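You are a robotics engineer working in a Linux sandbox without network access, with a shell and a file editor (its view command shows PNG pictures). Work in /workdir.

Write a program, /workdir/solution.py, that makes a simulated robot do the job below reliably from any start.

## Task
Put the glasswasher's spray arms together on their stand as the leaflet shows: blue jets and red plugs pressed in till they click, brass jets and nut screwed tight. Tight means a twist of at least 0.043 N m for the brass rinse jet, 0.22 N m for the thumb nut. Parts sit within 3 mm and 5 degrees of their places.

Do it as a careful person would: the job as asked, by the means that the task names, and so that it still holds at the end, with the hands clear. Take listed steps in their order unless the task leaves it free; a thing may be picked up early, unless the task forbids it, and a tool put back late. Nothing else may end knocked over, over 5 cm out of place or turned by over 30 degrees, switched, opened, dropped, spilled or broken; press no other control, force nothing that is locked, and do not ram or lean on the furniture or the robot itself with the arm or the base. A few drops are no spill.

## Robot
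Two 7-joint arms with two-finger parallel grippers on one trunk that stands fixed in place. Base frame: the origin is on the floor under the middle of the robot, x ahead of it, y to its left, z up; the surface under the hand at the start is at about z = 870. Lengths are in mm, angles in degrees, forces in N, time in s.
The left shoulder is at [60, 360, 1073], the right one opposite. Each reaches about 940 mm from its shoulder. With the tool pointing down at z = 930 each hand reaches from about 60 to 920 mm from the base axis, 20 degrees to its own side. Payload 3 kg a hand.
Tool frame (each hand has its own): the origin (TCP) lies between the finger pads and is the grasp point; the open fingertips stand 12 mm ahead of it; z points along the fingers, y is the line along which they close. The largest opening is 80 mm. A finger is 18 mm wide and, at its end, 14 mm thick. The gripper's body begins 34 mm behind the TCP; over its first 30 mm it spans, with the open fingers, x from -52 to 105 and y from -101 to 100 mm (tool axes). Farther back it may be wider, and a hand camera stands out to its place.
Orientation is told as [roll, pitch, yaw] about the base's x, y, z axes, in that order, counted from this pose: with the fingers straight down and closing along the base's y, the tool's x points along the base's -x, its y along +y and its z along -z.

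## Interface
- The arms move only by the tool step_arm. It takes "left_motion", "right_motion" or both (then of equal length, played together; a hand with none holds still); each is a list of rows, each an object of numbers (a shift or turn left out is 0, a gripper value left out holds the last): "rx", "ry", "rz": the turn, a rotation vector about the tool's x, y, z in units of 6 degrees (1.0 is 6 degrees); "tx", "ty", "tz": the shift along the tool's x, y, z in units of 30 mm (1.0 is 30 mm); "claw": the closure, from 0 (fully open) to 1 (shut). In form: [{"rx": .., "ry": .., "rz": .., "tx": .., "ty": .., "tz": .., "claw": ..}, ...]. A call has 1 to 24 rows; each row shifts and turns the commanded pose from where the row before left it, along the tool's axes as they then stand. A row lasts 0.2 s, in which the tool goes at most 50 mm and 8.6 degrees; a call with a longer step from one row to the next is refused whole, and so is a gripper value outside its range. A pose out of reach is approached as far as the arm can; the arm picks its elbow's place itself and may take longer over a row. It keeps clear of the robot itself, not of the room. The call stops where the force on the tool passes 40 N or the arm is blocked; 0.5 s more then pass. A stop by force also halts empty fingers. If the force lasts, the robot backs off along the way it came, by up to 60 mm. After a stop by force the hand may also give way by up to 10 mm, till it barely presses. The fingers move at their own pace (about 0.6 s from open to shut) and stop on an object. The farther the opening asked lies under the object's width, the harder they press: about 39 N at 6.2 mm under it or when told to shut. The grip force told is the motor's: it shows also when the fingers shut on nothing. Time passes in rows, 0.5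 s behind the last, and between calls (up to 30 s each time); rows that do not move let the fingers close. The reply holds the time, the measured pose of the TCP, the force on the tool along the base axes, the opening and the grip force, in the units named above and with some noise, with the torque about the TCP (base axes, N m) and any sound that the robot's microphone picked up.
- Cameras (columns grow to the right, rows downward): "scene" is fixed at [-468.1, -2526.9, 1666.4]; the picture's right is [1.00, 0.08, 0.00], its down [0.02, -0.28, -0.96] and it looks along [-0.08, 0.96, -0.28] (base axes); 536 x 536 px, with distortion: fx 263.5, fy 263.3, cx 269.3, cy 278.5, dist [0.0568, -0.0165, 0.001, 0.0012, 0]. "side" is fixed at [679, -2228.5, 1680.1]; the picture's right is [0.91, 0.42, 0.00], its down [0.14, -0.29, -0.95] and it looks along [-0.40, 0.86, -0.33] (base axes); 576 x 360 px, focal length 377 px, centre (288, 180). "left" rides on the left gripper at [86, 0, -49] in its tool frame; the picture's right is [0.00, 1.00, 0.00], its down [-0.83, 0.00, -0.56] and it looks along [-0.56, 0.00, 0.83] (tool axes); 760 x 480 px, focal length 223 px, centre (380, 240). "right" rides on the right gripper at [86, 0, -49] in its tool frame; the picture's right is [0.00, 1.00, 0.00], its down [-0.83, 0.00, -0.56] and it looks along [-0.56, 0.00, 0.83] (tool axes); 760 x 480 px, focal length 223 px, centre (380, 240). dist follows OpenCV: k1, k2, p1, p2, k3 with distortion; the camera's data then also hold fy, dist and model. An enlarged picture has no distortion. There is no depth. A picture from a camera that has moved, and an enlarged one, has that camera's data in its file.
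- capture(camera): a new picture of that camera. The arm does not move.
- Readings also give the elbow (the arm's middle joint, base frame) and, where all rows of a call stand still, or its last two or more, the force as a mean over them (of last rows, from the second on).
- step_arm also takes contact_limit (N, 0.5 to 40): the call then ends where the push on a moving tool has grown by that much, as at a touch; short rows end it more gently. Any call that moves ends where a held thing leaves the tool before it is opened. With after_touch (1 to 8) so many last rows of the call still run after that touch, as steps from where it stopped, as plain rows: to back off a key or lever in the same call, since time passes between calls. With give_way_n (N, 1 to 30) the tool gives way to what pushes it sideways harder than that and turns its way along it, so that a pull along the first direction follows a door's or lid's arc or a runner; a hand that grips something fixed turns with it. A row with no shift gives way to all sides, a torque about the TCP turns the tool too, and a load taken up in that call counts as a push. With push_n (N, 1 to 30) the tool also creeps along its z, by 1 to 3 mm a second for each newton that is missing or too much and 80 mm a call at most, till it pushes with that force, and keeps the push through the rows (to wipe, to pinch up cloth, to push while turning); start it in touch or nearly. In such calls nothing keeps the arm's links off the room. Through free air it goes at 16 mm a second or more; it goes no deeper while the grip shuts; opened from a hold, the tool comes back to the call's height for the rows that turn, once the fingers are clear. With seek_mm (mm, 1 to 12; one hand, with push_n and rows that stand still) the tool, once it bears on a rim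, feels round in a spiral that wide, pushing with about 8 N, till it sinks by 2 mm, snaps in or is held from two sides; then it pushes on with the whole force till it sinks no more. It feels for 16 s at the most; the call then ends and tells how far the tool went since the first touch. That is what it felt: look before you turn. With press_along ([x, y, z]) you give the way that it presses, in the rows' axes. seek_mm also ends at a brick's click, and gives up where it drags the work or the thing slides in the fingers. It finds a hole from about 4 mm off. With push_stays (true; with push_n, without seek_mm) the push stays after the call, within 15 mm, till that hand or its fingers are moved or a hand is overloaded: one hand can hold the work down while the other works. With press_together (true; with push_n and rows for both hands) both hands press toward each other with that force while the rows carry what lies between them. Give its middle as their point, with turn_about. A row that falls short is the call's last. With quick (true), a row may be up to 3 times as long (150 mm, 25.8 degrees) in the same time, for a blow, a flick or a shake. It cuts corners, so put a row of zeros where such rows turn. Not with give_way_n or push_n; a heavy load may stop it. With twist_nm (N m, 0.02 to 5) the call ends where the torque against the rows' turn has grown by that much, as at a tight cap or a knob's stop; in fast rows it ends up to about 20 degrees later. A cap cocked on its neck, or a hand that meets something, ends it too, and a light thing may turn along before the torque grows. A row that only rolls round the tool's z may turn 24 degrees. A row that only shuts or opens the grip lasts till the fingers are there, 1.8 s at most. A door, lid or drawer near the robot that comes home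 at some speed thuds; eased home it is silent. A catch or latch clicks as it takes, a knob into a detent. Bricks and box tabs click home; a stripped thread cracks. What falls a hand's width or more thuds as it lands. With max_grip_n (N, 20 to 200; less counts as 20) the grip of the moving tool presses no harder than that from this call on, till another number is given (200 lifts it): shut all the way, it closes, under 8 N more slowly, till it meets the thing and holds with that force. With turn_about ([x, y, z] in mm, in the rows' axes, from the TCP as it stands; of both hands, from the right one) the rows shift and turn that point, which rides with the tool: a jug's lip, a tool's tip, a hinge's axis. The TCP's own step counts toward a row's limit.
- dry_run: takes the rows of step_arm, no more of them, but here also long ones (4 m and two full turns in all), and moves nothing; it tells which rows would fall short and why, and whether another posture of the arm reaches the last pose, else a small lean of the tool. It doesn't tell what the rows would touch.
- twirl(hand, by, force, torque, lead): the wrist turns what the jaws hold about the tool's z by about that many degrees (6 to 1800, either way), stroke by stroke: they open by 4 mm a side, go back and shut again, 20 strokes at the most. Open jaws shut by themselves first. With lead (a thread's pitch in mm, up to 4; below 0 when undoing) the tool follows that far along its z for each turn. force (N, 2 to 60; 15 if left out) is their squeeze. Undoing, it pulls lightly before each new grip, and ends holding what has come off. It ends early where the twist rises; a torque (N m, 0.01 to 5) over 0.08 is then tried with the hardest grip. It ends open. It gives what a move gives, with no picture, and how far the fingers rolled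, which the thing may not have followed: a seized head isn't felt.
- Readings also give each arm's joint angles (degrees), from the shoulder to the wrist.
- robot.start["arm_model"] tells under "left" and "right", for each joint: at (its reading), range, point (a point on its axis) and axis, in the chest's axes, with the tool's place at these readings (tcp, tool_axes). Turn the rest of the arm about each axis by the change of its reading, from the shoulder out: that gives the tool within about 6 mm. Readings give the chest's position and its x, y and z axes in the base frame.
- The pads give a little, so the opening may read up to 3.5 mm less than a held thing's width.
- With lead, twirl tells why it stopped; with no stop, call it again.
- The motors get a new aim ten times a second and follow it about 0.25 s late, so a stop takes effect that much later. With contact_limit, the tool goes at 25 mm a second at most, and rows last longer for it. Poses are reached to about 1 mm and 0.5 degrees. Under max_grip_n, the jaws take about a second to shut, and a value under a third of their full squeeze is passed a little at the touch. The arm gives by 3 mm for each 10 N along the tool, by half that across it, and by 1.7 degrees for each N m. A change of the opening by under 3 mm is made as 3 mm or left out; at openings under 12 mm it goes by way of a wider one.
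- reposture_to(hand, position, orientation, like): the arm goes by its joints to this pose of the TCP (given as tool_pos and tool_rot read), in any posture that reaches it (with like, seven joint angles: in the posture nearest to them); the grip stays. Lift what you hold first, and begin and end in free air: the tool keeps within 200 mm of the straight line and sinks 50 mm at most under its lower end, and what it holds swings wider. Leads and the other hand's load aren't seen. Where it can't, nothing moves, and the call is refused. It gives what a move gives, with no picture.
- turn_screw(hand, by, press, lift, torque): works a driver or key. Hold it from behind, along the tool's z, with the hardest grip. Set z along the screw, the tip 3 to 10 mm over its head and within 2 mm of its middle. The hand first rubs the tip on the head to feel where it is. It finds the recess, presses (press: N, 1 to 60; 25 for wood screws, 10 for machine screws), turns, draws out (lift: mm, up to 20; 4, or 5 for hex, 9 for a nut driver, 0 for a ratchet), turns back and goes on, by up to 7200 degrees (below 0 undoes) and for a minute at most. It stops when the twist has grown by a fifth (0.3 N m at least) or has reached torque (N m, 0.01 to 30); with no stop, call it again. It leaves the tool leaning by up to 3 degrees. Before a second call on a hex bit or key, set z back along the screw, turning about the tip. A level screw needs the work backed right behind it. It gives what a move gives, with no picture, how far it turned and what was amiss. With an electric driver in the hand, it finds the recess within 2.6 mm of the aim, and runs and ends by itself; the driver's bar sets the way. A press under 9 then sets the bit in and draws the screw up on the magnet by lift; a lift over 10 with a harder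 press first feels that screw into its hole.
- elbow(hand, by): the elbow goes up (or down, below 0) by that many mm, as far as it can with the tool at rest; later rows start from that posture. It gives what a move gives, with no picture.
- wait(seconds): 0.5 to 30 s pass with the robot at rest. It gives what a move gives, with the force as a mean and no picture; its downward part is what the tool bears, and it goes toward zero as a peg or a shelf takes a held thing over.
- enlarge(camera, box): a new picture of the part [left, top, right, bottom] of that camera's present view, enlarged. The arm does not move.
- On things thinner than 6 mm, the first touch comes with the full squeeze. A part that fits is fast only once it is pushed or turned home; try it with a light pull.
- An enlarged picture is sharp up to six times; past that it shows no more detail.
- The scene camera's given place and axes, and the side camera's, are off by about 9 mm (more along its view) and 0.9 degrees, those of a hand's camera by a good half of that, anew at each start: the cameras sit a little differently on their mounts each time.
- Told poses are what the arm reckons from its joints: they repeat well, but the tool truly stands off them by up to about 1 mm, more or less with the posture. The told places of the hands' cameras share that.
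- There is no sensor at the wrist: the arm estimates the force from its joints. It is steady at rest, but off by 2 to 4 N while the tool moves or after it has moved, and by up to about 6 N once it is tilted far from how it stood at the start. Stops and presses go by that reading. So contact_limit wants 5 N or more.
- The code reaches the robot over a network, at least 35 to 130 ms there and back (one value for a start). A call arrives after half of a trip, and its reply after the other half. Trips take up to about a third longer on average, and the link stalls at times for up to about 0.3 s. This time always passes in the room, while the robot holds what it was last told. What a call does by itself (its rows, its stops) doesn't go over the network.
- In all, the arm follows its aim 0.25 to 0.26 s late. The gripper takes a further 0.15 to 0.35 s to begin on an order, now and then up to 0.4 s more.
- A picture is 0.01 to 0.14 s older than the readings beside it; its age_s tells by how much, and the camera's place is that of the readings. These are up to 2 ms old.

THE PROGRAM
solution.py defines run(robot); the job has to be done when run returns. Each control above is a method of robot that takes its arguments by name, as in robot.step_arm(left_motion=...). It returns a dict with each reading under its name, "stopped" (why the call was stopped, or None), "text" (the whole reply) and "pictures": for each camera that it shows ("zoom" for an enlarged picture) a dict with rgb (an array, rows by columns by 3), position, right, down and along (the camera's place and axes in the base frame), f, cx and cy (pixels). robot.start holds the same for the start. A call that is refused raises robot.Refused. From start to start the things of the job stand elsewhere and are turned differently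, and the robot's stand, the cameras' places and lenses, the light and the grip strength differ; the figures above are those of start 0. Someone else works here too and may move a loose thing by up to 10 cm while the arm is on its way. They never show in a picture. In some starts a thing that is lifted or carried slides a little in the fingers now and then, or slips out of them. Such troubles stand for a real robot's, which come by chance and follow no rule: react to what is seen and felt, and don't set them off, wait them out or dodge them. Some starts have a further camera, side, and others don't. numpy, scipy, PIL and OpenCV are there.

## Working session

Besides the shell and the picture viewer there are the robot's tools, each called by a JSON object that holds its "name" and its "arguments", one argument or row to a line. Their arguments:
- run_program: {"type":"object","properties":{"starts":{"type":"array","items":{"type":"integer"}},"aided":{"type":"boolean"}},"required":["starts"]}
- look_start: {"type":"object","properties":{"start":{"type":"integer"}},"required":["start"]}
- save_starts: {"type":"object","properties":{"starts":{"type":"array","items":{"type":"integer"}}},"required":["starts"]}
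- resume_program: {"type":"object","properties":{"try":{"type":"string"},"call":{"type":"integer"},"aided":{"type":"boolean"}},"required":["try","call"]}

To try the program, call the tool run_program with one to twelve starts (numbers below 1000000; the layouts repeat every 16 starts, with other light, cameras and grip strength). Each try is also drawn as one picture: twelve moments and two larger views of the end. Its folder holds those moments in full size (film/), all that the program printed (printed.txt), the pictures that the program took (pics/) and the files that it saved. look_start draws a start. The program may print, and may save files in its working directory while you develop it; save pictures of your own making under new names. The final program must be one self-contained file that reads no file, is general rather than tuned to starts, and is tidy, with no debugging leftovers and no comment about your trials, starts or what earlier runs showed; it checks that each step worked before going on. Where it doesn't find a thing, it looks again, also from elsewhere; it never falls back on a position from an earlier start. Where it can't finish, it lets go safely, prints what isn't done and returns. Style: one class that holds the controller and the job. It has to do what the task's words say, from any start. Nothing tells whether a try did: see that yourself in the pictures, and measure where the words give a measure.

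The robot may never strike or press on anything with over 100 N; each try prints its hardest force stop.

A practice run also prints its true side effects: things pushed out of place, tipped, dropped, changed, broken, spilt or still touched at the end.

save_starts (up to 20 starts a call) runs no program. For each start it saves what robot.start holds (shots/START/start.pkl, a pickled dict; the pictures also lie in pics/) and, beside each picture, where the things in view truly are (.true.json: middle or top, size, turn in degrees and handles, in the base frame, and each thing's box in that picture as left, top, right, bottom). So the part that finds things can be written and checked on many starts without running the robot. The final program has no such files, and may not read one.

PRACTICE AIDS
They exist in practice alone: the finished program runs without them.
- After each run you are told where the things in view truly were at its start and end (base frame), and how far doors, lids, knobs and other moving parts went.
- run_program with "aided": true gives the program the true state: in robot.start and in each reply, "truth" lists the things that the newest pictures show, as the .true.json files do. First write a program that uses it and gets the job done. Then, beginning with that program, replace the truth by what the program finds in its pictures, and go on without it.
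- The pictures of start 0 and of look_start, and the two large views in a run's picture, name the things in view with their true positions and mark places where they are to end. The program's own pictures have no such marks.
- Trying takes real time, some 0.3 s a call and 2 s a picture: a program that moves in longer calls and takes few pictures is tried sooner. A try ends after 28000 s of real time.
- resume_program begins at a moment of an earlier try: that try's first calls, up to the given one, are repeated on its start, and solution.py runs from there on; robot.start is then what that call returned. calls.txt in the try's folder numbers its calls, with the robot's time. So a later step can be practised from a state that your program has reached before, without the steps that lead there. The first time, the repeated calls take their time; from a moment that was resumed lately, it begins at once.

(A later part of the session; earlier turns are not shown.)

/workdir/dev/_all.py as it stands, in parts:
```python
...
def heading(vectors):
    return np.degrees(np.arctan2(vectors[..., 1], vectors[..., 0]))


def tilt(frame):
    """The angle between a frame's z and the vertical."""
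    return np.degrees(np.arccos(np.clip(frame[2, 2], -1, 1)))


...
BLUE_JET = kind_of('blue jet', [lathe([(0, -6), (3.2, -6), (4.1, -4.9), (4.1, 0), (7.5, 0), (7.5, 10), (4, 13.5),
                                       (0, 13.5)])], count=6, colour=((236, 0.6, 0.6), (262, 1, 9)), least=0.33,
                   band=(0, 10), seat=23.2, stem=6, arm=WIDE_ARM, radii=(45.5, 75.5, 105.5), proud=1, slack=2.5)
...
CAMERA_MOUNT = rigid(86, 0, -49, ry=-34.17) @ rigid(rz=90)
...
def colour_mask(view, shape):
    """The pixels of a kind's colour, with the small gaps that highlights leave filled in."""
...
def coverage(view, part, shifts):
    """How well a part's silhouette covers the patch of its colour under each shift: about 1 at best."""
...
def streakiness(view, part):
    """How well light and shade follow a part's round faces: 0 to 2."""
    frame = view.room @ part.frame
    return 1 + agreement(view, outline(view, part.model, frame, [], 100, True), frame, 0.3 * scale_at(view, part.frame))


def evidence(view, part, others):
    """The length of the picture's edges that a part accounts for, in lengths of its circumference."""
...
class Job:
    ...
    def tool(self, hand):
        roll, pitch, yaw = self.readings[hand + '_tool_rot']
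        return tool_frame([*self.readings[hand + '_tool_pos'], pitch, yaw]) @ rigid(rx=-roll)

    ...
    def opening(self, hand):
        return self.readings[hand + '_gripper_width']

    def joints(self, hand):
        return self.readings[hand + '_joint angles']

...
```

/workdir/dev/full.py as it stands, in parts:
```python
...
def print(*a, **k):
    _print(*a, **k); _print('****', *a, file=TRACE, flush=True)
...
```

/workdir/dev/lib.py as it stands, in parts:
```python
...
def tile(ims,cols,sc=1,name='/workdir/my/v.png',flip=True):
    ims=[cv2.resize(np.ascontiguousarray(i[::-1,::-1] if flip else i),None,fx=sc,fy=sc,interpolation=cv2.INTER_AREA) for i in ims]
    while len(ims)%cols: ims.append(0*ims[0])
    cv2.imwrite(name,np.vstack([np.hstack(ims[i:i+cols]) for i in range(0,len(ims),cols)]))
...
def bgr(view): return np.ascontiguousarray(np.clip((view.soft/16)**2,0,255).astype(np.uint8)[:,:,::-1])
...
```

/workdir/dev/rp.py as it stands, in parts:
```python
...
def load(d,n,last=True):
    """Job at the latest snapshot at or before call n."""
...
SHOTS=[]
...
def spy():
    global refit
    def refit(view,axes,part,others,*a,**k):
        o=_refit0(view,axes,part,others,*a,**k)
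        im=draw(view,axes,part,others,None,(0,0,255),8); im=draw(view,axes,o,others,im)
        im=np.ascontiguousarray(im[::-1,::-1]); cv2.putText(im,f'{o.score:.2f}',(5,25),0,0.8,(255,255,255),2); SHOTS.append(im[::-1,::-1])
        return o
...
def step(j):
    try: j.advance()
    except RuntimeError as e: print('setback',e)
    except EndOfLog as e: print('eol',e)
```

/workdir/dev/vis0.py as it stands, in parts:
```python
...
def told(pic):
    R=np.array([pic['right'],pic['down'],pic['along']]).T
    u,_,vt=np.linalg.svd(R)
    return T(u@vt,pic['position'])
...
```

```bash
cd /workdir; cat > dev/u5.py <<'E'
exec(open('/workdir/dev/rp.py').read())
for d in ['020_start0','020_start1','021_start4','021_start5','021_start6','021_start7']:
    j=load(d,0,False); L=j.robot.log; res={'left':[],'right':[]}
    for n,(nm,a,r) in enumerate(L):
        if nm!='refused': j.readings.update({k:v for k,v in r.items() if k!='pictures'})
        if nm=='enlarge':
            p=r['pictures']['zoom']; told=np.eye(4); told[:3]=np.transpose([p[k] for k in ('right','down','along','position')])
            e=inv(CAMERA_MOUNT)@inv(j.tool(a['camera']))@told
            res[a['camera']].append(np.r_[e[:3,3],Rotation.from_matrix(e[:3,:3]).as_rotvec(degrees=True)])
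    for h in res: print(d,h,np.mean(res[h],0),np.std(res[h],0),j.robot.start['pictures'][h]['f'])
E
export OMP_NUM_THREADS=1; time python dev/u5.py
```

```text
020_start0 left [ 0.7  -0.24  0.12 -0.03 -0.08 -0.  ] [0.32 0.37 0.36 0.05 0.03 0.04] 222.7
020_start0 right [ 0.51 -0.04 -0.94  0.01 -0.04  0.03] [0.43 0.49 0.34 0.04 0.05 0.04] 222.7
020_start1 left [-0.12  0.02  0.63  0.02  0.03  0.01] [0.36 0.26 0.21 0.05 0.05 0.04] 222.7
020_start1 right [ 0.06  0.98 -0.14 -0.04  0.07  0.04] [0.48 0.31 0.31 0.05 0.04 0.02] 222.7
021_start4 left [ 0.61 -0.06  0.19 -0.05 -0.03  0.06] [0.3  0.4  0.33 0.03 0.04 0.03] 222.7
021_start4 right [ 0.6   0.03 -0.63 -0.07 -0.04  0.05] [0.4  0.52 0.37 0.03 0.04 0.04] 222.7
021_start5 left [ 0.69 -0.13  0.29 -0.   -0.01 -0.07] [0.31 0.36 0.34 0.05 0.04 0.04] 222.7
021_start5 right [ 0.56 -1.81 -0.69  0.02  0.03 -0.02] [0.44 0.64 0.45 0.04 0.04 0.05] 222.7
021_start6 left [-0.28 -0.46 -0.   -0.03 -0.07  0.  ] [0.32 0.28 0.22 0.05 0.04 0.04] 222.7
021_start6 right [-0.49  0.08 -0.5   0.   -0.03  0.07] [0.41 0.34 0.31 0.04 0.04 0.05] 222.7
021_start7 left [ 0.31 -0.41  0.04  0.    0.02  0.04] [0.49 0.34 0.24 0.06 0.06 0.05] 222.7
021_start7 right [-0.23 -0.1  -0.61 -0.03  0.04  0.06] [0.55 0.32 0.21 0.08 0.05 0.04] 222.7
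real	0m2.162s
user	0m0.984s
sys	0m1.068s
```

```bash
cd /workdir; cat > dev/u5.py <<'E'
exec(open('/workdir/dev/rp.py').read())
for d in ['020_start0','020_start1','021_start4','021_start5','021_start6','021_start7']:
    j=load(d,0,False); L=j.robot.log; res={'left':[],'right':[]}
    for n,(nm,a,r) in enumerate(L):
        if nm!='refused': j.readings.update({k:v for k,v in r.items() if k!='pictures'})
        if nm=='enlarge':
            h=a['camera']; p=r['pictures']['zoom']; T=j.tool(h)
            res[h].append((T,np.array(p['position'])-(T@CAMERA_MOUNT)[:3,3],j.opening(h),j.joints(h)))
    for h in res:
        A=np.vstack([np.c_[np.eye(3),T[:3,:3]] for T,e,o,q in res[h]]); b=np.concatenate([e for T,e,o,q in res[h]])
        x=np.linalg.lstsq(A,b,rcond=None)[0]; print(d,h,'base',x[:3],'tool',x[3:],'rms',(b-A@x).reshape(-1,3).std(0),'raw',b.reshape(-1,3).std(0))
        if d=='021_start5' and h=='right':
            for T,e,o,q in res[h][:60:2]: print('   ',T[:3,3].round(),e,e@T[:3,:3],o)
print([k for k in L[0][2] if k!='pictures'], [k for k in L[20][2]])
E
export OMP_NUM_THREADS=1; time python dev/u5.py
```

```text
020_start0 left base [ 0.2   0.93 -0.16] tool [-0.04 -0.08  0.15] rms [0.14 0.16 0.21] raw [0.15 0.16 0.22]
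020_start0 right base [-0.98  0.06  0.77] tool [0.01 0.02 0.  ] rms [0.18 0.18 0.19] raw [0.18 0.18 0.19]
020_start1 left base [ 0.19 -0.58 -0.27] tool [-0.07  0.01  0.11] rms [0.15 0.17 0.1 ] raw [0.15 0.19 0.1 ]
020_start1 right base [0.96 0.23 1.09] tool [0.12 0.16 0.39] rms [0.12 0.17 0.25] raw [0.16 0.17 0.26]
021_start4 left base [ 0.43  0.66 -0.23] tool [-0.06 -0.02  0.04] rms [0.16 0.14 0.23] raw [0.16 0.14 0.23]
021_start4 right base [-0.81  0.46  0.71] tool [ 0.03 -0.04  0.1 ] rms [0.18 0.17 0.19] raw [0.19 0.16 0.19]
021_start5 left base [ 0.36  0.81 -0.26] tool [-0.05 -0.04  0.1 ] rms [0.15 0.16 0.15] raw [0.15 0.16 0.15]
021_start5 right base [-1.07  0.18  0.83] tool [ 1.39 -0.09  1.17] rms [0.17 0.19 0.22] raw [0.65 0.53 0.64]
    [ 658.  -42. 1073.] [-1.66 -0.19 -1.09] [1.81 0.79 0.27] 80.1
    [ 656. -173. 1128.] [-2.37  0.5  -0.1 ] [2.42 0.08 0.1 ] 80.1
    [ 724. -188. 1139.] [-2.69  0.1  -0.55] [2.68 0.11 0.55] 80.1
    [ 724. -188. 1139.] [-2.79 -0.1  -0.55] [ 2.79 -0.09  0.55] 80.1
    [ 709. -101.  938.] [-2.21 -0.64 -0.13] [ 2.24  0.52 -0.06] 45.8
    [ 704.   26. 1027.] [-1.71 -0.63 -0.47] [1.75 0.63 0.33] 35.0
    [552. -45. 930.] [-2.9   0.13  0.8 ] [2.74 0.11 1.24] 24.8
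    [706. -26. 984.] [-0.6  -0.1  -1.08] [0.76 0.6  0.78] 13.6
    [ 702.  -22. 1000.] [-2.05 -0.52  0.  ] [ 1.9   0.92 -0.02] 0.0
    [ 697.  -59. 1026.] [-0.87 -0.03 -0.83] [0.78 0.8  0.42] 13.6
    [701. -50. 997.] [-2.18 -0.72 -0.4 ] [2.13 0.87 0.41] 22.8
    [552.  96. 929.] [-2.94  0.29  0.68] [2.81 0.28 1.12] 24.8
    [692. -88. 983.] [-0.93  0.07 -1.19] [1.13 0.89 0.47] 13.6
    [ 550. -248.  930.] [-2.63 -0.81  1.19] [2.74 0.6  1.05] 25.9
    [692. -87. 982.] [-0.96  0.22 -1.07] [0.95 0.95 0.56] 14.0
    [ 550. -248.  930.] [-2.61 -0.8   1.26] [2.76 0.62 1.01] 23.8
    [692. -87. 982.] [-1.06  0.01 -0.8 ] [0.93 0.92 0.21] 13.6
    [ 695.  -81. 1001.] [-1.98 -0.92 -0.15] [2.11 0.56 0.15] 0.0
    [ 691. -110.  997.] [-1.85 -0.64 -0.15] [1.82 0.71 0.15] 0.0
    [ 705.   26. 1041.] [-2.11 -0.91 -0.3 ] [2.2  0.67 0.28] 25.9
    [ 703.   23. 1018.] [-2.17 -0.56 -0.55] [2.02 0.97 0.54] 34.6
    [ 704.   24. 1039.] [-1.59 -0.68 -0.82] [1.42 1.26 0.24] 33.2
    [ 703.   24. 1029.] [-1.58 -0.57 -0.75] [1.3  1.29 0.21] 42.3
    [ 702.  -37. 1030.] [-1.66 -0.72 -0.25] [1.73 0.52 0.26] 24.1
    [ 687. -113. 1074.] [-1.1   0.09 -0.77] [0.88 0.99 0.21] 13.6
    [ 692. -105. 1039.] [-2.03 -0.58 -0.05] [1.93 0.87 0.05] 22.8
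    [ 687. -105. 1028.] [-2.4  -0.2  -0.65] [2.4  0.22 0.65] 0.0
    [ 725. -190. 1140.] [-2.52 -0.11 -0.85] [ 2.52 -0.11  0.84] 24.1
    [ 725. -190. 1140.] [-2.62 -0.41 -0.85] [ 2.62 -0.41  0.84] 24.1
    [ 802. -192.  938.] [-1.96 -0.41 -0.25] [1.96 0.42 0.25] 29.0
021_start6 left base [-0.62 -0.05 -0.1 ] tool [0.   0.03 0.18] rms [0.16 0.16 0.18] raw [0.16 0.17 0.19]
021_start6 right base [ 0.27 -0.75  0.61] tool [-0.03  0.06  0.15] rms [0.21 0.16 0.19] raw [0.21 0.16 0.19]
021_start7 left base [-0.42  0.6  -0.23] tool [-0.04 -0.01  0.06] rms [0.19 0.2  0.16] raw [0.19 0.2  0.16]
021_start7 right base [-0.52 -0.59  0.67] tool [-0.02  0.04  0.22] rms [0.18 0.2  0.17] raw [0.19 0.2  0.17]
['stopped', 'text', 'time_s', 'left_tool_pos', 'left_tool_rot', 'left_force', 'left_wrist_torque', 'left_gripper_width', 'left_finger_force', 'left_joint angles', 'left_elbow', 'right_tool_pos', 'right_tool_rot', 'right_force', 'right_wrist_torque', 'right_gripper_width', 'right_finger_force', 'right_joint angles', 'right_elbow', 'chest position', 'chest axes', 'head pan, tilt', 'arm_model'] ['stopped', 'text', 'time_s', 'left_tool_pos', 'left_tool_rot', 'left_force', 'left_mean force', 'left_wrist_torque', 'left_gripper_width', 'left_finger_force', 'left_joint angles', 'left_elbow', 'right_tool_pos', 'right_tool_rot', 'right_force', 'right_mean force', 'right_wrist_torque', 'right_gripper_width', 'right_finger_force', 'right_joint angles', 'right_elbow', "right joints allow a turn about the tool's z of", 'chest position', 'chest axes', 'head pan, tilt']
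real	0m1.526s
user	0m1.018s
sys	0m0.482s
```

```bash
cd /workdir; cat > dev/u3.py <<'E'
exec(open('/workdir/dev/rp.py').read())
spy()
out=[]
def run(d,n,pick):
    j=load(d,n); k=len(SHOTS); step(j); S=SHOTS[k:]; print(d,j.robot.n,len(S)); out.extend(S[i] for i in pick if i<len(S)); return j
run('021_start5',975,[-2])
run('021_start4',655,[1])
run('021_start4',663,[0,1])
_lk=likeness
def likeness(view,part,others):
    s=_lk(view,part,others); print(f't{tilt(part.frame):.0f} h{heading(part.frame[:3,2]):.0f} q{part.score:.2f} ev{evidence(view,part,others):.2f} cov{coverage(view, part, np.zeros((1, 3)))[0]:.2f} st{streakiness(view,part):.2f} -> {s:.2f}'); global V; V=view; return s
j=run('021_start7',197,[2])
im=bgr(V); im[colour_mask(V,BLUE_JET)]=(0,255,0); out.append(im)
print(V.hsv[180:330:10,380])
tile(out,2,0.85)
E
export OMP_NUM_THREADS=1; time python dev/u3.py
```

```text
setback the brass jet does not show in its place
021_start5 985 4
021_start4 663 2
021_start4 664 2
t0 h66 q0.41 ev0.50 cov0.00 st1.14 -> 0.00
t180 h24 q0.23 ev0.16 cov0.00 st1.09 -> 0.00
t90 h3 q0.05 ev0.01 cov0.00 st1.20 -> 0.00
t90 h11 q0.04 ev0.03 cov0.00 st1.18 -> 0.00
t90 h30 q0.00 ev0.00 cov0.00 st1.12 -> 0.00
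t90 h50 q-0.01 ev0.00 cov0.00 st0.96 -> 0.00
t90 h62 q0.02 ev0.08 cov0.00 st0.82 -> 0.00
t20 h12 q0.17 ev0.30 cov0.00 st1.22 -> 0.00
t113 h-86 q0.19 ev0.14 cov0.00 st1.00 -> 0.00
t77 h87 q0.25 ev0.33 cov0.01 st0.96 -> 0.00
t146 h-140 q0.14 ev0.38 cov0.03 st1.11 -> 0.01
t37 h63 q0.27 ev0.44 cov0.00 st0.92 -> 0.00
setback the blue jet is not where it was
021_start7 201 12
[[252.16   0.81   1.22]
 [250.77   0.78   1.45]
 [250.1    0.84   1.43]
 [252.64   0.88   1.13]
 [253.3    0.9    0.78]
 [255.53   0.92   0.47]
 [258.82   0.87   0.52]
 [248.64   0.53   1.95]
 [248.99   0.53   1.95]
 [249.37   0.52   1.97]
 [249.42   0.51   1.97]
 [250.01   0.5    1.94]
 [249.61   0.48   1.97]
 [250.84   0.47   1.97]
 [247.28   0.21   1.26]]
real	0m6.730s
user	0m5.582s
sys	0m1.122s
```

```bash
cd /workdir; wc -l src/*; cat src/a_geometry.py src/b_vision.py
```

```text
  319 src/a_geometry.py
  243 src/b_vision.py
  299 src/c_control.py
  143 src/d_look.py
  134 src/e_survey.py
  166 src/f_plan.py
   89 src/g_close.py
  296 src/h_act.py
 1689 total
"""Assemble the glasswasher's spray arms on their stand, in the order of the leaflet.

The hand cameras find the parts by fitting models of them to the edges in the pictures. Grips and
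paths are planned on a height map of the bench, and each step is checked before the next one.

Lengths are in mm and angles in degrees. The jaws always close level, so a hand's pose is
(x, y, z, pitch, yaw). A body is a record of a model and its 4 x 4 frame.
"""
from types import SimpleNamespace as Record

import cv2
import numpy as np
from numpy.linalg import inv, norm
from scipy.spatial.transform import Rotation


# ---------------------------------------------------------------- geometry

def rigid(x=0, y=0, z=0, rx=0, ry=0, rz=0):
    """Frames made of a shift and a rotation vector. The arguments may be arrays."""
    values = np.stack(np.broadcast_arrays(x, y, z, rx, ry, rz), -1).astype(float)
    flat = values.reshape(-1, 6)
    frames = np.tile(np.eye(4), (len(flat), 1, 1))
    frames[:, :3, :3] = Rotation.from_rotvec(flat[:, 3:], degrees=True).as_matrix()
    frames[:, :3, 3] = flat[:, :3]
    return frames.reshape(values.shape[:-1] + (4, 4))


def rotate(frames, vectors):
    return vectors @ np.swapaxes(frames[..., :3, :3], -1, -2)


def carry(frames, points):
    return rotate(frames, points) + frames[..., None, :3, 3]


def unit(vectors):
    return vectors / (norm(vectors, axis=-1, keepdims=True) + 1e-9)


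def dot(a, b):
    return (a * b).sum(-1)


def wrap(angle, period=360):
    return (angle + period / 2) % period - period / 2


def heading(vectors):
    return np.degrees(np.arctan2(vectors[..., 1], vectors[..., 0]))


def tilt(frame):
    """The angle between a frame's z and the vertical."""
    return np.degrees(np.arccos(np.clip(frame[2, 2], -1, 1)))


def span(low, high, step):
    return np.linspace(low, high, max(2, int(np.ceil((high - low) / step)) + 1))


def around(reach, step):
    return np.arange(-round(reach / step), round(reach / step) + 1) * step


def grid(*axes):
    """All combinations of the given values, one row for each axis."""
    return np.array(np.meshgrid(*axes, indexing='ij'), float).reshape(len(axes), -1)


def perimeter(polygon, step):
    corners = np.array(polygon, float)
    return np.vstack([np.linspace(a, b, int(norm(b - a) / step) + 1, endpoint=False)
                      for a, b in zip(corners, np.roll(corners, -1, 0))])


def thin(rows, most):
    return rows[np.linspace(0, len(rows) - 1, min(most, len(rows))).astype(int)]


def tool_frame(poses):
    x, y, z, pitch, yaw = np.moveaxis(np.asarray(poses, float), -1, 0)
    return rigid(x, y, z, rz=yaw) @ rigid(ry=pitch + 180)


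def raised(pose, height):
    return pose + np.array([0, 0, height, 0, 0])


# ---------------------------------------------------------------- models

def circles(profile, step):
    """Points and tangents of the circles about z that pass through the given (r, z)."""
    r, z, angle = np.array([(r, z, angle) for r, z in profile for angle in np.linspace(
        0, 2 * np.pi, int(2 * np.pi * r / step) + 1, endpoint=False)]).T
    return np.c_[r * np.cos(angle), r * np.sin(angle), z, -np.sin(angle), np.cos(angle), 0 * z]


def lathe(profile, x=0, faint=()):
    """A turned solid. Its (r, z) profile runs anticlockwise; faint corners show no edge."""
    profile = np.array(profile, float)
    radius, bottom, top = profile[:, 0].max(), profile[:, 1].min(), profile[:, 1].max()
    section = np.zeros((int((top - bottom + 2) * 10), int((radius + 1) * 10)), np.uint8)
    cv2.fillPoly(section, [np.rint((profile - [0, bottom - 1]) * 10).astype(np.int32)], 1)
    spacing = np.sqrt(radius) / 2.5
    flanks = [(r0 + (r1 - r0) * t, z0 + (z1 - z0) * t, (r1 - r0) / (z1 - z0))
              for (r0, z0), (r1, z1) in zip(profile, profile[1:]) if z1 > z0
              for t in span(0.15, 0.85, spacing / (z1 - z0))]
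    rims = circles([corner for i, corner in enumerate(profile) if corner[0] and i not in faint], spacing)
    return Record(at=np.array([x, 0, 0.0]), profile=profile, radius=radius, bottom=bottom, top=top,
                  section=cv2.erode(section, np.ones((5, 5), np.uint8)) > 0,
                  rims=rims, flanks=np.array(flanks), surface=circles(perimeter(profile, 0.7), 0.7)[:, :3])


def model(lathes=(), blocks=(), lines=(), **traits):
    """A thing made of turned solids, blocks (two corners) and drawn lines (two ends)."""
    faces = [grid(span(low[0], high[0], 0.7), span(low[1], high[1], 0.7), [low[2], high[2]]).T
             for low, high in blocks if lathes]
    marks = [np.r_[a + t * (b - a), unit(b - a)] for a, b in np.array(lines, float) for t in span(0, 1, 0.1)]
    return Record(**traits, lathes=lathes, blocks=np.array(blocks, float), lines=np.reshape(marks, (-1, 6)),
                  surface=np.vstack([np.empty((0, 3))] + [s.surface + s.at for s in lathes] + faces))


def crown(shape, most, solids=slice(None)):
    """The edges round the tops of a model's solids, which show from anywhere above."""
    return thin(np.vstack([s.rims[s.rims[:, 2] == s.top] + np.r_[s.at, 0, 0, 0] for s in shape.lathes[solids]]), most)


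def head_of(kind):
    """A part without its stem, which a socket hides."""
    profile = kind.lathes[0].profile
    return model([lathe([(0, 0), *profile[profile[:, 1] >= 0][1:]])], band=kind.band) if kind.stem else kind


def with_insert(shape, kind, socket):
    """An arm's model with one more jet or plug in it."""
    head = lathe(head_of(kind).lathes[0].profile + [0, kind.seat], socket, faint=(1,))
    return model([*shape.lathes, head], shape.blocks, band=shape.band)


def body(shape, frame):
    return Record(model=shape, frame=frame)


def changed(record, **values):
    return Record(**{**vars(record), **values})


def position(thing):
    return thing.frame[:3, 3]


def middle(part):
    """The middle of the band by which a part is gripped."""
    return position(part) + part.frame[:3, 2] * np.mean(part.model.band)


def askew(part):
    """Tell whether a part neither stands nor lies squarely."""
    return abs(wrap(tilt(part.frame), 90)) > 5


def leaning(tilts, headings):
    """Turns that lean z by each of the tilts toward each of the headings."""
    by, toward = grid(tilts, headings)
    return rigid(rz=toward) @ rigid(ry=by)


def sockets(profile, radii):
    return [lathe(profile, side * radius, faint=(0, 1)) for radius in radii for side in (1, -1)]


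def hub(bore, chamfer, radius, height):
    return lathe([(bore, 0), (radius, 0), (radius, height), (chamfer, height),
                  (bore, height + bore - chamfer)], faint=(0,))


UPRIGHT, INVERTED, LYING = leaning([0], [0]), leaning([180], [0]), leaning([90], range(0, 360, 15))
ANY_STANCE = (UPRIGHT, INVERTED, LYING, leaning((20, 40, 65, 115, 140, 160), range(0, 360, 45)))
EITHER_END_UP = (UPRIGHT, LYING[:12], leaning([22], range(0, 360, 45)))
FLAT = (UPRIGHT, leaning([15], range(0, 360, 90)))
ANY_HEADING = (rigid(rz=np.arange(0, 180, 1.5)),)
ANY_COLOUR = (0, 0, 0), (360, 1, 9)


def kind_of(name, lathes, blocks=(), count=1, vivid=True, stances=ANY_STANCE, stem=0, arm=None, proud=0,
            twist=None, **traits):
    """A kind of part.

    colour   a range of hue (shifted by 30 degrees, so that red does not wrap), saturation and value
    vivid    whether the colour alone gives it away
    least    the likeness from which it counts as found
    band     the heights between which it is gripped
    seat     the height of its origin when it is home, over the board or over its arm's underside
    stem     how far it reaches into its socket; these lie at radii along its arm
    proud    how far over its seat it rests until it is pressed or screwed home
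    slack    how far over that it may be let go
    twist    how it is screwed tight
    """
    return model(lathes, blocks, name=name, count=count, vivid=vivid, stances=stances, stem=stem, arm=arm,
                 proud=proud, twist=twist, radius=lathes[0].radius, **traits)


STAND = model([lathe([(0, 0), (65, 0), (65, 12.8), (61, 16.9), (0, 16.9)]),
               lathe([(0, 16.9), (22, 16.9), (20, 40), (0, 40)]),
               lathe([(0, 40), (8, 40), (8, 107.5), (6.6, 109.4), (3.9, 109.4), (3.9, 125), (2.8, 127.4),
                      (0, 127.4)], faint=(1, 4))],
              name='stand', colour=((242, 0.35, 0), (262, 0.75, 1.9)), band=(110, 127.4), top=127.4)
RING = kind_of('white ring', [hub(8.5, 9.5, 18, 8)], colour=((0, 0, 1.6), (360, 0.2, 9)), vivid=False,
               least=0.55, stances=FLAT, band=(0, 8), seat=40, slack=55)
WIDE_ARM = kind_of('wide arm', [hub(8.3, 9.9, 22.9, 22.2)]
                   + sockets([(4.3, 16), (8.5, 16), (8.5, 23.2), (5.3, 23.2), (4.3, 22.3)], (45.5, 75.5, 105.5))
                   + sockets([(6.7, 16), (11, 16), (11, 23.2), (7.6, 23.2), (6.7, 22.3)], (136,)),
                   [((-151, -14, 0), (-20, 14, 16)), ((20, -14, 0), (151, 14, 16))], colour=ANY_COLOUR,
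                   vivid=False, least=0.42, stances=ANY_HEADING, band=(0, 22.2), seat=48, slack=45, lever=121)
BLUE_JET = kind_of('blue jet', [lathe([(0, -6), (3.2, -6), (4.1, -4.9), (4.1, 0), (7.5, 0), (7.5, 10), (4, 13.5),
                                       (0, 13.5)])], count=6, colour=((236, 0.6, 0.6), (262, 1, 9)), least=0.33,
                   band=(0, 10), seat=23.2, stem=6, arm=WIDE_ARM, radii=(45.5, 75.5, 105.5), proud=1, slack=2.5)
PLUG = kind_of('red plug', [lathe([(0, -6), (5.6, -6), (6.5, -4.9), (6.5, 0), (10.5, 0), (10.5, 8.8), (9, 10.4),
                                   (0, 10.4)])], count=2, colour=((20, 0.6, 0.5), (41, 1, 9)), least=0.35,
               band=(0, 8.8), seat=23.2, stem=6, arm=WIDE_ARM, radii=(136,), proud=1, slack=2.5)
SLEEVE = kind_of('green sleeve', [hub(8.5, 9.5, 13.5, 22)], colour=((135, 0.38, 0.1), (195, 1, 9)), least=0.42,
                 stances=EITHER_END_UP, band=(0, 22), seat=70.2, slack=25)
NARROW_ARM = kind_of('narrow arm', [hub(8.5, 10, 17, 16)]
                     + sockets([(4.35, 12), (7.5, 12), (7.5, 18.7), (5, 18.7), (4.35, 18)], (62, 132)),
                     [((-145, -8, 0), (-15, 8, 12)), ((15, -8, 0), (145, 8, 12))], colour=ANY_COLOUR,
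                     vivid=False, least=0.45, stances=ANY_HEADING, band=(0, 16), seat=92.2, slack=8, lever=97)
BRASS_JET = kind_of('brass jet', [lathe([(0, -5.5), (3, -5.5), (4, -4.3), (4, 0), (7.5, 0), (7.5, 10), (4, 13.5),
                                         (0, 13.5)])], count=4, colour=((42, 0.47, 0.15), (92, 1, 9)), least=0.33,
                    band=(0, 10), seat=18.7, stem=5.5, arm=NARROW_ARM, radii=(62, 132), proud=4, slack=0.2,
                    twist=dict(force=15, torque=0.07, lead=1.25))
WASHER = kind_of('washer', [lathe([(4.5, 0), (14, 0), (14, 3), (4.5, 3)], faint=(0,))],
                 colour=((0, 0, 0.6), (360, 0.3, 9)), vivid=False, least=0.58, stances=FLAT, band=(0, 3),
                 seat=109.4, slack=6)
NUT = kind_of('thumb nut', [lathe([(4.35, 0), (10.5, 0), (10.5, 6), (17, 6), (17, 18), (4.35, 18)])],
              colour=((0, 0, 0), (360, 0.5, 0.7)), least=0.24, band=(6, 18), seat=112.4, proud=7.6, slack=4,
              twist=dict(force=20, torque=0.3, lead=1.25))
LEAFLET_ORDER = (RING, WIDE_ARM, BLUE_JET, PLUG, SLEEVE, NARROW_ARM, BRASS_JET, WASHER, NUT)
ARMS = (WIDE_ARM, NARROW_ARM)

# Blocks on the board as (x from, x to, y from, y to, top), relative to the foot of the stand.
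TABLE_TOP, HOLDER_TOP = -8, 9
HOLDERS = ((54, 76, -300, -150), (-1, 21, 150, 260), (54, 76, 150, 260), (-5, 25, 285, 315), (50, 80, 285, 315),
           (-6, 16, -136, -114), (-3, 13, -258, -242))
BOARD = ((-90, 178, -360, 360, 0), *((*holder, HOLDER_TOP) for holder in HOLDERS))
PINS = ((-3, 13, -133, -117, 17), (1, 9, -254, -246, 16))
# The bench round the board holds bottles, cloths and plates. The hands stay over these blocks.
KEEP_OUT = ((185, 700, -900, -325, 285), (270, 700, -900, 900, 55), (330, 700, -900, 900, 260),
            (-250, 700, 440, 900, 30))
LEAFLET_LEAN, LEAFLET_HEIGHT = 31, 268


# ---------------------------------------------------------------- the robot's shape

SIDES = {'left': 1, 'right': -1}
CAMERA_MOUNT = rigid(86, 0, -49, ry=-34.17) @ rigid(rz=90)
PAD_HALF_WIDTH, PAD_TOP, PAD_TIP, FULL_OPENING = 8.75, -5.3, 12.3, 80


def extrusion(polygon, low, high, step, jaw=False):
    """Points of an (x, z) outline drawn out along y. A last column tells how they move with the jaws."""
    points = np.array([(x, y, z, jaw) for x, z in perimeter(polygon, step) for y in span(low, high, step)])
    return np.vstack([points, points * [1, -1, 1, -1]])


def rectangle(x0, x1, z0, z1):
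    return (x0, z0), (x1, z0), (x1, z1), (x0, z1)


FINGERS = np.vstack([
    extrusion(rectangle(-PAD_HALF_WIDTH, PAD_HALF_WIDTH, PAD_TOP, PAD_TIP), 0, 14.2, 2.5, True),
    extrusion(rectangle(-7, 7, -22, -10), 11, 18, 4, True),
    extrusion(rectangle(-8, 8, -34, -20), 12, 25, 4, True)])
HAND = np.vstack([
    extrusion([(-15, -34), (15, -34), (26, -90), (-26, -90)], 0, 88, 9),
    extrusion([(-17, -46), (17, -46), (26, -90), (-26, -90)], 94, 99, 9),
    extrusion(rectangle(-52, -30, -84, -46), 0, 15, 9),
    extrusion([(72, -54), (93, -40), (105, -57), (84, -72)], 0, 18, 9)])


def jaws(opening):
    """The hand as its own camera sees it, with the edges of the pads as lines."""
    inner, half = opening / 2, PAD_HALF_WIDTH
    blocks = [((-9.5, inner - 0.3, -6), (9.5, inner + 15, 13)), ((-11, inner + 6, -34), (11, inner + 28, -5))]
    lines = [((half, inner + 9.4, -4), (half, inner + 9.4, 7)),
             ((1 - half, inner + 8.4, PAD_TOP), (half - 1, inner + 8.4, PAD_TOP)),
             ((-half, inner + 1.5, PAD_TOP), (-half, inner + 7, PAD_TOP)),
             ((half, inner + 3, PAD_TOP), (half, inner + 8, PAD_TOP)),
             ((half, inner + 2, 9.3), (half, inner + 8, 9.3))]
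    blocks, lines = (np.vstack([pairs, np.multiply(pairs, [1, -1, 1])]) for pairs in (blocks, lines))
    return model(blocks=[*blocks, ((-17, -101, -90), (17, 101, -33))]), model(lines=lines)


def posture(hand, poses):
    """The arm with its elbow up: its room to the nearest limit, and points on its wrist and forearm."""
    def across(vectors, axes):
        return unit(vectors - axes * dot(vectors, axes)[..., None])

    frames, shoulder = tool_frame(poses), np.array([60, 360 * SIDES[hand], 1073])
    axis = frames[..., :3, 2]
    flange = frames[..., :3, 3] - 207 * axis
    forearm = unit(flange - shoulder)
    for _ in range(4):
        inward = -across(forearm, axis)
        wrist = flange + 88 * inward
        line, reach = unit(wrist - shoulder), norm(wrist - shoulder, axis=-1)
        bend = np.arccos(np.clip((reach ** 2 + 393 ** 2 - 327 ** 2) / (2 * 393 * reach), -1, 1))[..., None] + 0.21
        forearm = line * np.cos(bend) - across(np.array([0, 0, 1.0]), line) * np.sin(bend)
    hinge, azimuth = np.cross(inward, axis), heading(line)
    joint5 = np.degrees(np.arccos(np.clip(dot(hinge, unit(np.cross(line, [0, 0, 1.0]))), -1, 1)))
    joint6 = np.degrees(np.arctan2(-dot(forearm, inward), dot(forearm, axis)))
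    joint7 = np.degrees(np.arctan2(dot(inward, frames[..., :3, 1]), dot(inward, frames[..., :3, 0])))
    nominal = poses[..., 4] - azimuth
    joint7 = SIDES[hand] * (nominal + wrap(joint7 - nominal))
    room = np.min([708 - reach, reach - 270, 115 - joint5, 2 * (joint6 - 10), joint7 + 197, 107 - joint7], 0)
    centres = ([flange + step * axis for step in (-20, 30, 75)]
               + [wrist + side * hinge - back * forearm for side in (-70, 0, 70) for back in (0, 60)]
               + [wrist - back * forearm for back in (120, 180, 240, 300)])
    return room, np.stack(centres, -2)


# ---------------------------------------------------------------- pictures
# Frames are given in the camera's axes here; view.room and view.tool lead there.

def project(view, points):
    return points[..., :2] / np.maximum(points[..., 2:], 1) * view.focal + view.centre


def back_project(view, pixels, level):
    """The points of the room, at this height, that the pixels show."""
    camera = inv(view.room)
    rays = rotate(camera, np.c_[(pixels - view.centre) / view.focal, np.ones(len(pixels))])
    return camera[:3, 3] + rays * (level - camera[2, 3]) / np.minimum(rays[:, 2:], -0.05)


def sample(image, pixels):
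    """The nearest pixels' values; outside the picture, those of its border."""
    column = np.clip(pixels[..., 0] + 0.5, 0, image.shape[1] - 1).astype(int)
    row = np.clip(pixels[..., 1] + 0.5, 0, image.shape[0] - 1).astype(int)
    return image[row, column]


def in_sight(view, points, others):
    """Tell which points lie in the picture and are hidden by none of the other bodies."""
    pixels = project(view, points)
    seen = (points[:, 2] > 20) & ((pixels > 3) & (pixels < np.array(view.soft.shape[1::-1]) - 4)).all(1)
    for other in others:
        back = inv(other.frame)
        index = np.flatnonzero(seen)
        start = carry(back, points[index])
        way, length = unit(back[:3, 3] - start), norm(points[index], axis=1)
        for corners in other.model.blocks:
            hits = (corners[:, None] - start) / (way + 1e-12)
            enter, leave = hits.min(0).max(1), hits.max(0).min(1)
            seen[index[np.minimum(leave, length) > np.maximum(enter, 0) + 0.5]] = False
        for solid in other.model.lathes:
            size = np.hypot(solid.radius, (solid.top - solid.bottom) / 2)
            offset = solid.at + [0, 0, (solid.top + solid.bottom) / 2] - start
            along = dot(offset, way)
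            near = (dot(offset, offset) - along ** 2 < size ** 2) & (along > -size) & (along < length)
            steps = np.maximum(along[near, None] + np.linspace(-size, size, 48), 0)
            x, y, z = np.moveaxis(start[near, None] + way[near, None] * steps[..., None] - solid.at, -1, 0)
            inside = sample(solid.section, np.stack([np.hypot(x, y), z - solid.bottom + 1], -1) * 10)
            seen[index[near][inside.any(1)]] = False
    return seen


def outline(view, shape, frame, others, most=400, streaks=False):
    """The visible edges of a model, as rows of a point and a tangent in the model's own axes.

    With streaks, the lines along its round faces that light and shade follow take their place.
    """
    edges = [shape.lines]
    for solid in shape.lathes:
        eye = inv(frame)[:3, 3] - solid.at
        r, z, slope = solid.flanks.T
        cosine = (r + slope * (eye[2] - z)) / (np.hypot(eye[0], eye[1]) + 1e-6)
        own = [] if streaks else [solid.rims]
        for side in span(-0.8, 0.8, 0.3) if streaks else (1, -1):
            angle = np.arctan2(eye[1], eye[0]) + side * np.arccos(np.clip(cosine, -1, 1))
            c, s = np.cos(angle), np.sin(angle)
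            own.append(np.c_[r * c, r * s, z, slope * c, slope * s, np.ones_like(z)][abs(cosine) < 1])
        edges.append(np.vstack(own) + np.r_[solid.at, 0, 0, 0])
    edges = np.vstack(edges)
    edges = thin(edges[in_sight(view, carry(frame, edges[:, :3]), [])], 2 * most)
    return thin(edges[in_sight(view, carry(frame, edges[:, :3]), [body(shape, frame), *others])], most)


def image_edges(view, edges, frames):
    """Where the edges fall in the picture, and their directions there."""
    points, tangents = carry(frames, edges[:, :3]), rotate(frames, edges[:, 3:])
    return project(view, points), unit(tangents[..., :2] * points[..., 2:] - points[..., :2] * tangents[..., 2:])


def edge_field(view, blur):
    """The direction of the picture's edges at this scale, as a doubled angle of length 0 to 1."""
    blur = 2 ** (round(2 * np.log2(max(blur, 0.7))) / 2)
    if blur not in view.fields:
        smooth = cv2.GaussianBlur(view.soft, (0, 0), 0.6 * blur)
        dx, dy = (cv2.Sobel(smooth, -1, *axis, scale=1 / 8) for axis in ((1, 0), (0, 1)))
        xx, yy, xy = ((a * b).sum(2) for a, b in ((dx, dx), (dy, dy), (dx, dy)))
        field = np.dstack([yy - xx, -2 * xy]) / (xx + yy + 25 / (1 + 0.36 * blur ** 2))[..., None]
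        field = cv2.GaussianBlur(field, (0, 0), 0.6 * blur)
        field[[0, -1]] = field[:, [0, -1]] = 0
        view.fields[blur] = field
    return view.fields[blur]


def agreement(view, edges, frames, blur):
    """How well the picture's edges follow a model's in each of the frames: 1 at best."""
    pixels, ways = image_edges(view, edges, frames)
    field, (c, s) = sample(edge_field(view, blur), pixels), np.moveaxis(ways, -1, 0)
    return (field[..., 0] * (c * c - s * s) + field[..., 1] * 2 * c * s).sum(-1) / max(len(edges), 12)


def colour_mask(view, shape):
    """The pixels of a kind's colour, with the small gaps that highlights leave filled in."""
    if shape.name not in view.masks:
        mask = cv2.morphologyEx(cv2.inRange(view.hsv, *shape.colour), cv2.MORPH_CLOSE,
                                cv2.getStructuringElement(cv2.MORPH_ELLIPSE, (7, 7)))
        view.masks[shape.name] = np.pad(mask[1:-1, 1:-1] > 0, 1)
    return view.masks[shape.name]


def nearest_edges(view, pixels, normals, window):
    """Search along the normals for the picture's edges; give their places and their strength."""
    offsets = around(window + 1, 0.5)
    across = np.c_[-normals[:, 1], normals[:, 0]]
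    profile = 0
    for side in (-1.5, 0, 1.5):
        spots = (pixels + side * across)[:, None] + normals[:, None] * offsets[:, None]
        profile += cv2.remap(view.soft, spots.astype(np.float32), None, cv2.INTER_LINEAR,
                             borderMode=cv2.BORDER_REPLICATE) / 3
    slope = norm(profile[:, 2:] - profile[:, :-2], axis=2)
    before, here, after, offsets = slope[:, :-2], slope[:, 1:-1], slope[:, 2:], offsets[2:-2]
    peaks = here * ((here > before) & (here >= after))
    best = np.arange(len(pixels)), np.argmax(peaks * np.exp(-1.5 * (offsets / window) ** 2), 1)
    a, b, c = before[best], here[best], after[best]
    offset = offsets[best[1]] + 0.5 * np.clip((a - c) / (2 * (a - 2 * b + c) - 1e-6), -0.5, 0.5)
    return pixels + normals * offset[:, None], np.clip((peaks[best] - 3) / 10, 0, 1)


def sighting(view, shape, place, others):
    """A model in a picture. place gives its frame from the values that are to be found."""
    return Record(view=view, model=shape, place=place, others=others)


def edges_of(seen, values, most=400):
    return outline(seen.view, seen.model, seen.place(values), seen.others, most)


def pixels_per_mm(seen, edges, values):
    return seen.view.focal / np.median(carry(seen.place(values), edges[:, :3])[:, 2])


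def best_of(seen, guess, trials, tolerance):
    """Of the trial values (columns) near a guess, those that agree best with the picture."""
    edges = edges_of(seen, guess, 100)
    if not len(edges):
        return guess
    blur = tolerance * pixels_per_mm(seen, edges, guess)
    return trials[:, agreement(seen.view, edges, seen.place(trials), blur).argmax()]


def fit(sightings, guess, spread, start=None, windows=(7, 5, 3.5, 2.5)):
    """The values that lay the models' edges on the pictures', held to the guess within spread."""
    guess = np.array(guess, float)
    values = guess if start is None else start
    stiffness = 4 / np.array(spread, float) ** 2
    nudges = np.c_[np.zeros(len(guess)), 0.01 * np.eye(len(guess))]
    for window in windows:
        matches = []
        for seen in sightings:
            edges = edges_of(seen, values)
            if len(edges):
                pixels, ways = image_edges(seen.view, edges, seen.place(values))
                normals = ways[:, ::-1] * [1, -1]
                matches.append((seen, edges[:, :3], normals, *nearest_edges(seen.view, pixels, normals, window)))
        for _ in range(3):
            curvature, gradient = np.diag(stiffness), stiffness * (values - guess)
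            for seen, points, normals, targets, strength in matches:
                pixels = project(seen.view, carry(seen.place(values[:, None] + nudges), points))
                errors = dot(pixels - targets, normals)
                slopes = (errors[1:] - errors[0]) / 0.01
                weighted = slopes * strength / (1 + (3 * errors[0] / window) ** 2)
                curvature, gradient = curvature + weighted @ slopes.T, gradient + weighted @ errors[0]
            values = values - np.linalg.solve(curvature, gradient)
    return values


def quality(seen, values):
    """The share of a model's visible edges that the picture shows at their place."""
    edges = edges_of(seen, values)
    return agreement(seen.view, edges, seen.place(values), 0.15 * pixels_per_mm(seen, edges, values)) if len(edges) else 0


# ---------------------------------------------------------------- finding parts
# From here on a part's frame is given in the axes of the room, or of the tool while it is held.

def refit(view, axes, part, others, spread, trials=None, tolerance=1.5):
    """Shift and turn a part about its middle till it fits a view. Gives it anew, with a score."""
    pivot = rigid(*middle(part))
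    seen = sighting(view, part.model, lambda v: axes @ pivot @ rigid(*v) @ inv(pivot) @ part.frame, others)
    values = np.zeros(6) if trials is None else best_of(seen, np.zeros(6), trials, tolerance)
    scale = view.focal / max((axes @ pivot)[2, 3], 20)
    values = fit([seen], np.zeros(6), spread, values, np.clip(scale * np.array([2, 1.2, 0.7, 0.4]), 2, 12))
    return changed(part, frame=inv(axes) @ seen.place(values), score=quality(seen, values))


def scale_at(view, frame):
    return view.focal / max((view.room @ frame)[2, 3], 20)


def coverage(view, part, shifts):
    """How well a part's silhouette covers the patch of its colour under each shift: about 1 at best."""
    points = carry(view.room @ part.frame, part.model.surface)
    centre, cell = points.mean(0), 0.8 * scale_at(view, part.frame)
    cells = np.rint(project(view, centre + 0.92 * (points - centre)) / cell)
    cells = np.unique(cells @ [1, 1j]).view(float).reshape(-1, 2) * cell
    moves = project(view, centre + rotate(view.room, shifts)) - project(view, centre)
    hits = (2.0 * sample(colour_mask(view, part.kind), cells + moves[:, None]) - 0.9).sum(1)
    return np.maximum(hits, 0) * unit(centre)[2] ** 2 / (6 * part.kind.radius ** 2)


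def streakiness(view, part):
    """How well light and shade follow a part's round faces: 0 to 2."""
    frame = view.room @ part.frame
    return 1 + agreement(view, outline(view, part.model, frame, [], 100, True), frame, 0.3 * scale_at(view, part.frame))


def evidence(view, part, others):
    """The length of the picture's edges that a part accounts for, in lengths of its circumference."""
    frame, scale = view.room @ part.frame, scale_at(view, part.frame)
    edges = outline(view, part.model, frame, others)
    cells = np.rint(image_edges(view, edges, frame)[0] / (1.5 * scale))
    edges = edges[np.unique(cells @ [1, 1j], return_index=True)[1]]
    return max(agreement(view, edges, frame, 0.15 * scale), 0) * len(edges) / (5 * part.kind.radius)


def first_guesses(view, kind, stances, point, reach):
    """The likeliest few of these stances, each shifted to where it suits the view best."""
    pixel, scale = project(view, carry(view.room, point[None])), scale_at(view, rigid(*point))
    shifts = back_project(view, pixel + scale * grid(*[around(reach, 1.25)] * 2).T, point[2]) - point
    shape, guesses = head_of(kind) if stances is UPRIGHT else kind, []
    for stance in stances:
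        part = Record(kind=kind, model=shape, frame=rigid(*point) @ stance @ rigid(z=-np.mean(kind.band)),
                      fitted=False, stagings=0)
        scores = (coverage(view, part, shifts) if kind.vivid else
                  agreement(view, crown(kind, 70), view.room @ rigid(*shifts.T) @ part.frame, scale))
        part.frame = rigid(*shifts[scores.argmax()]) @ part.frame
        part.score = scores.max() * (streakiness(view, part) if kind.vivid else 1)
        guesses.append(part)
    return sorted(guesses, key=lambda part: -part.score)[:5 if kind.vivid else 2]


def likeness(view, part, others):
    """How surely a view shows a part just so."""
    if part.kind.vivid:
        return 0.5 * np.sqrt(evidence(view, part, others)) * coverage(view, part, np.zeros((1, 3)))[0] * streakiness(view, part)
    tops = carry(view.room @ part.frame, crown(part.model, 70)[:, :3] * [0.9, 0.9, 1] + [0, 0, 0.5])
    shown = in_sight(view, tops, others) & sample(colour_mask(view, part.kind), project(view, tops))
    return part.score * shown.mean() ** 0.3
```

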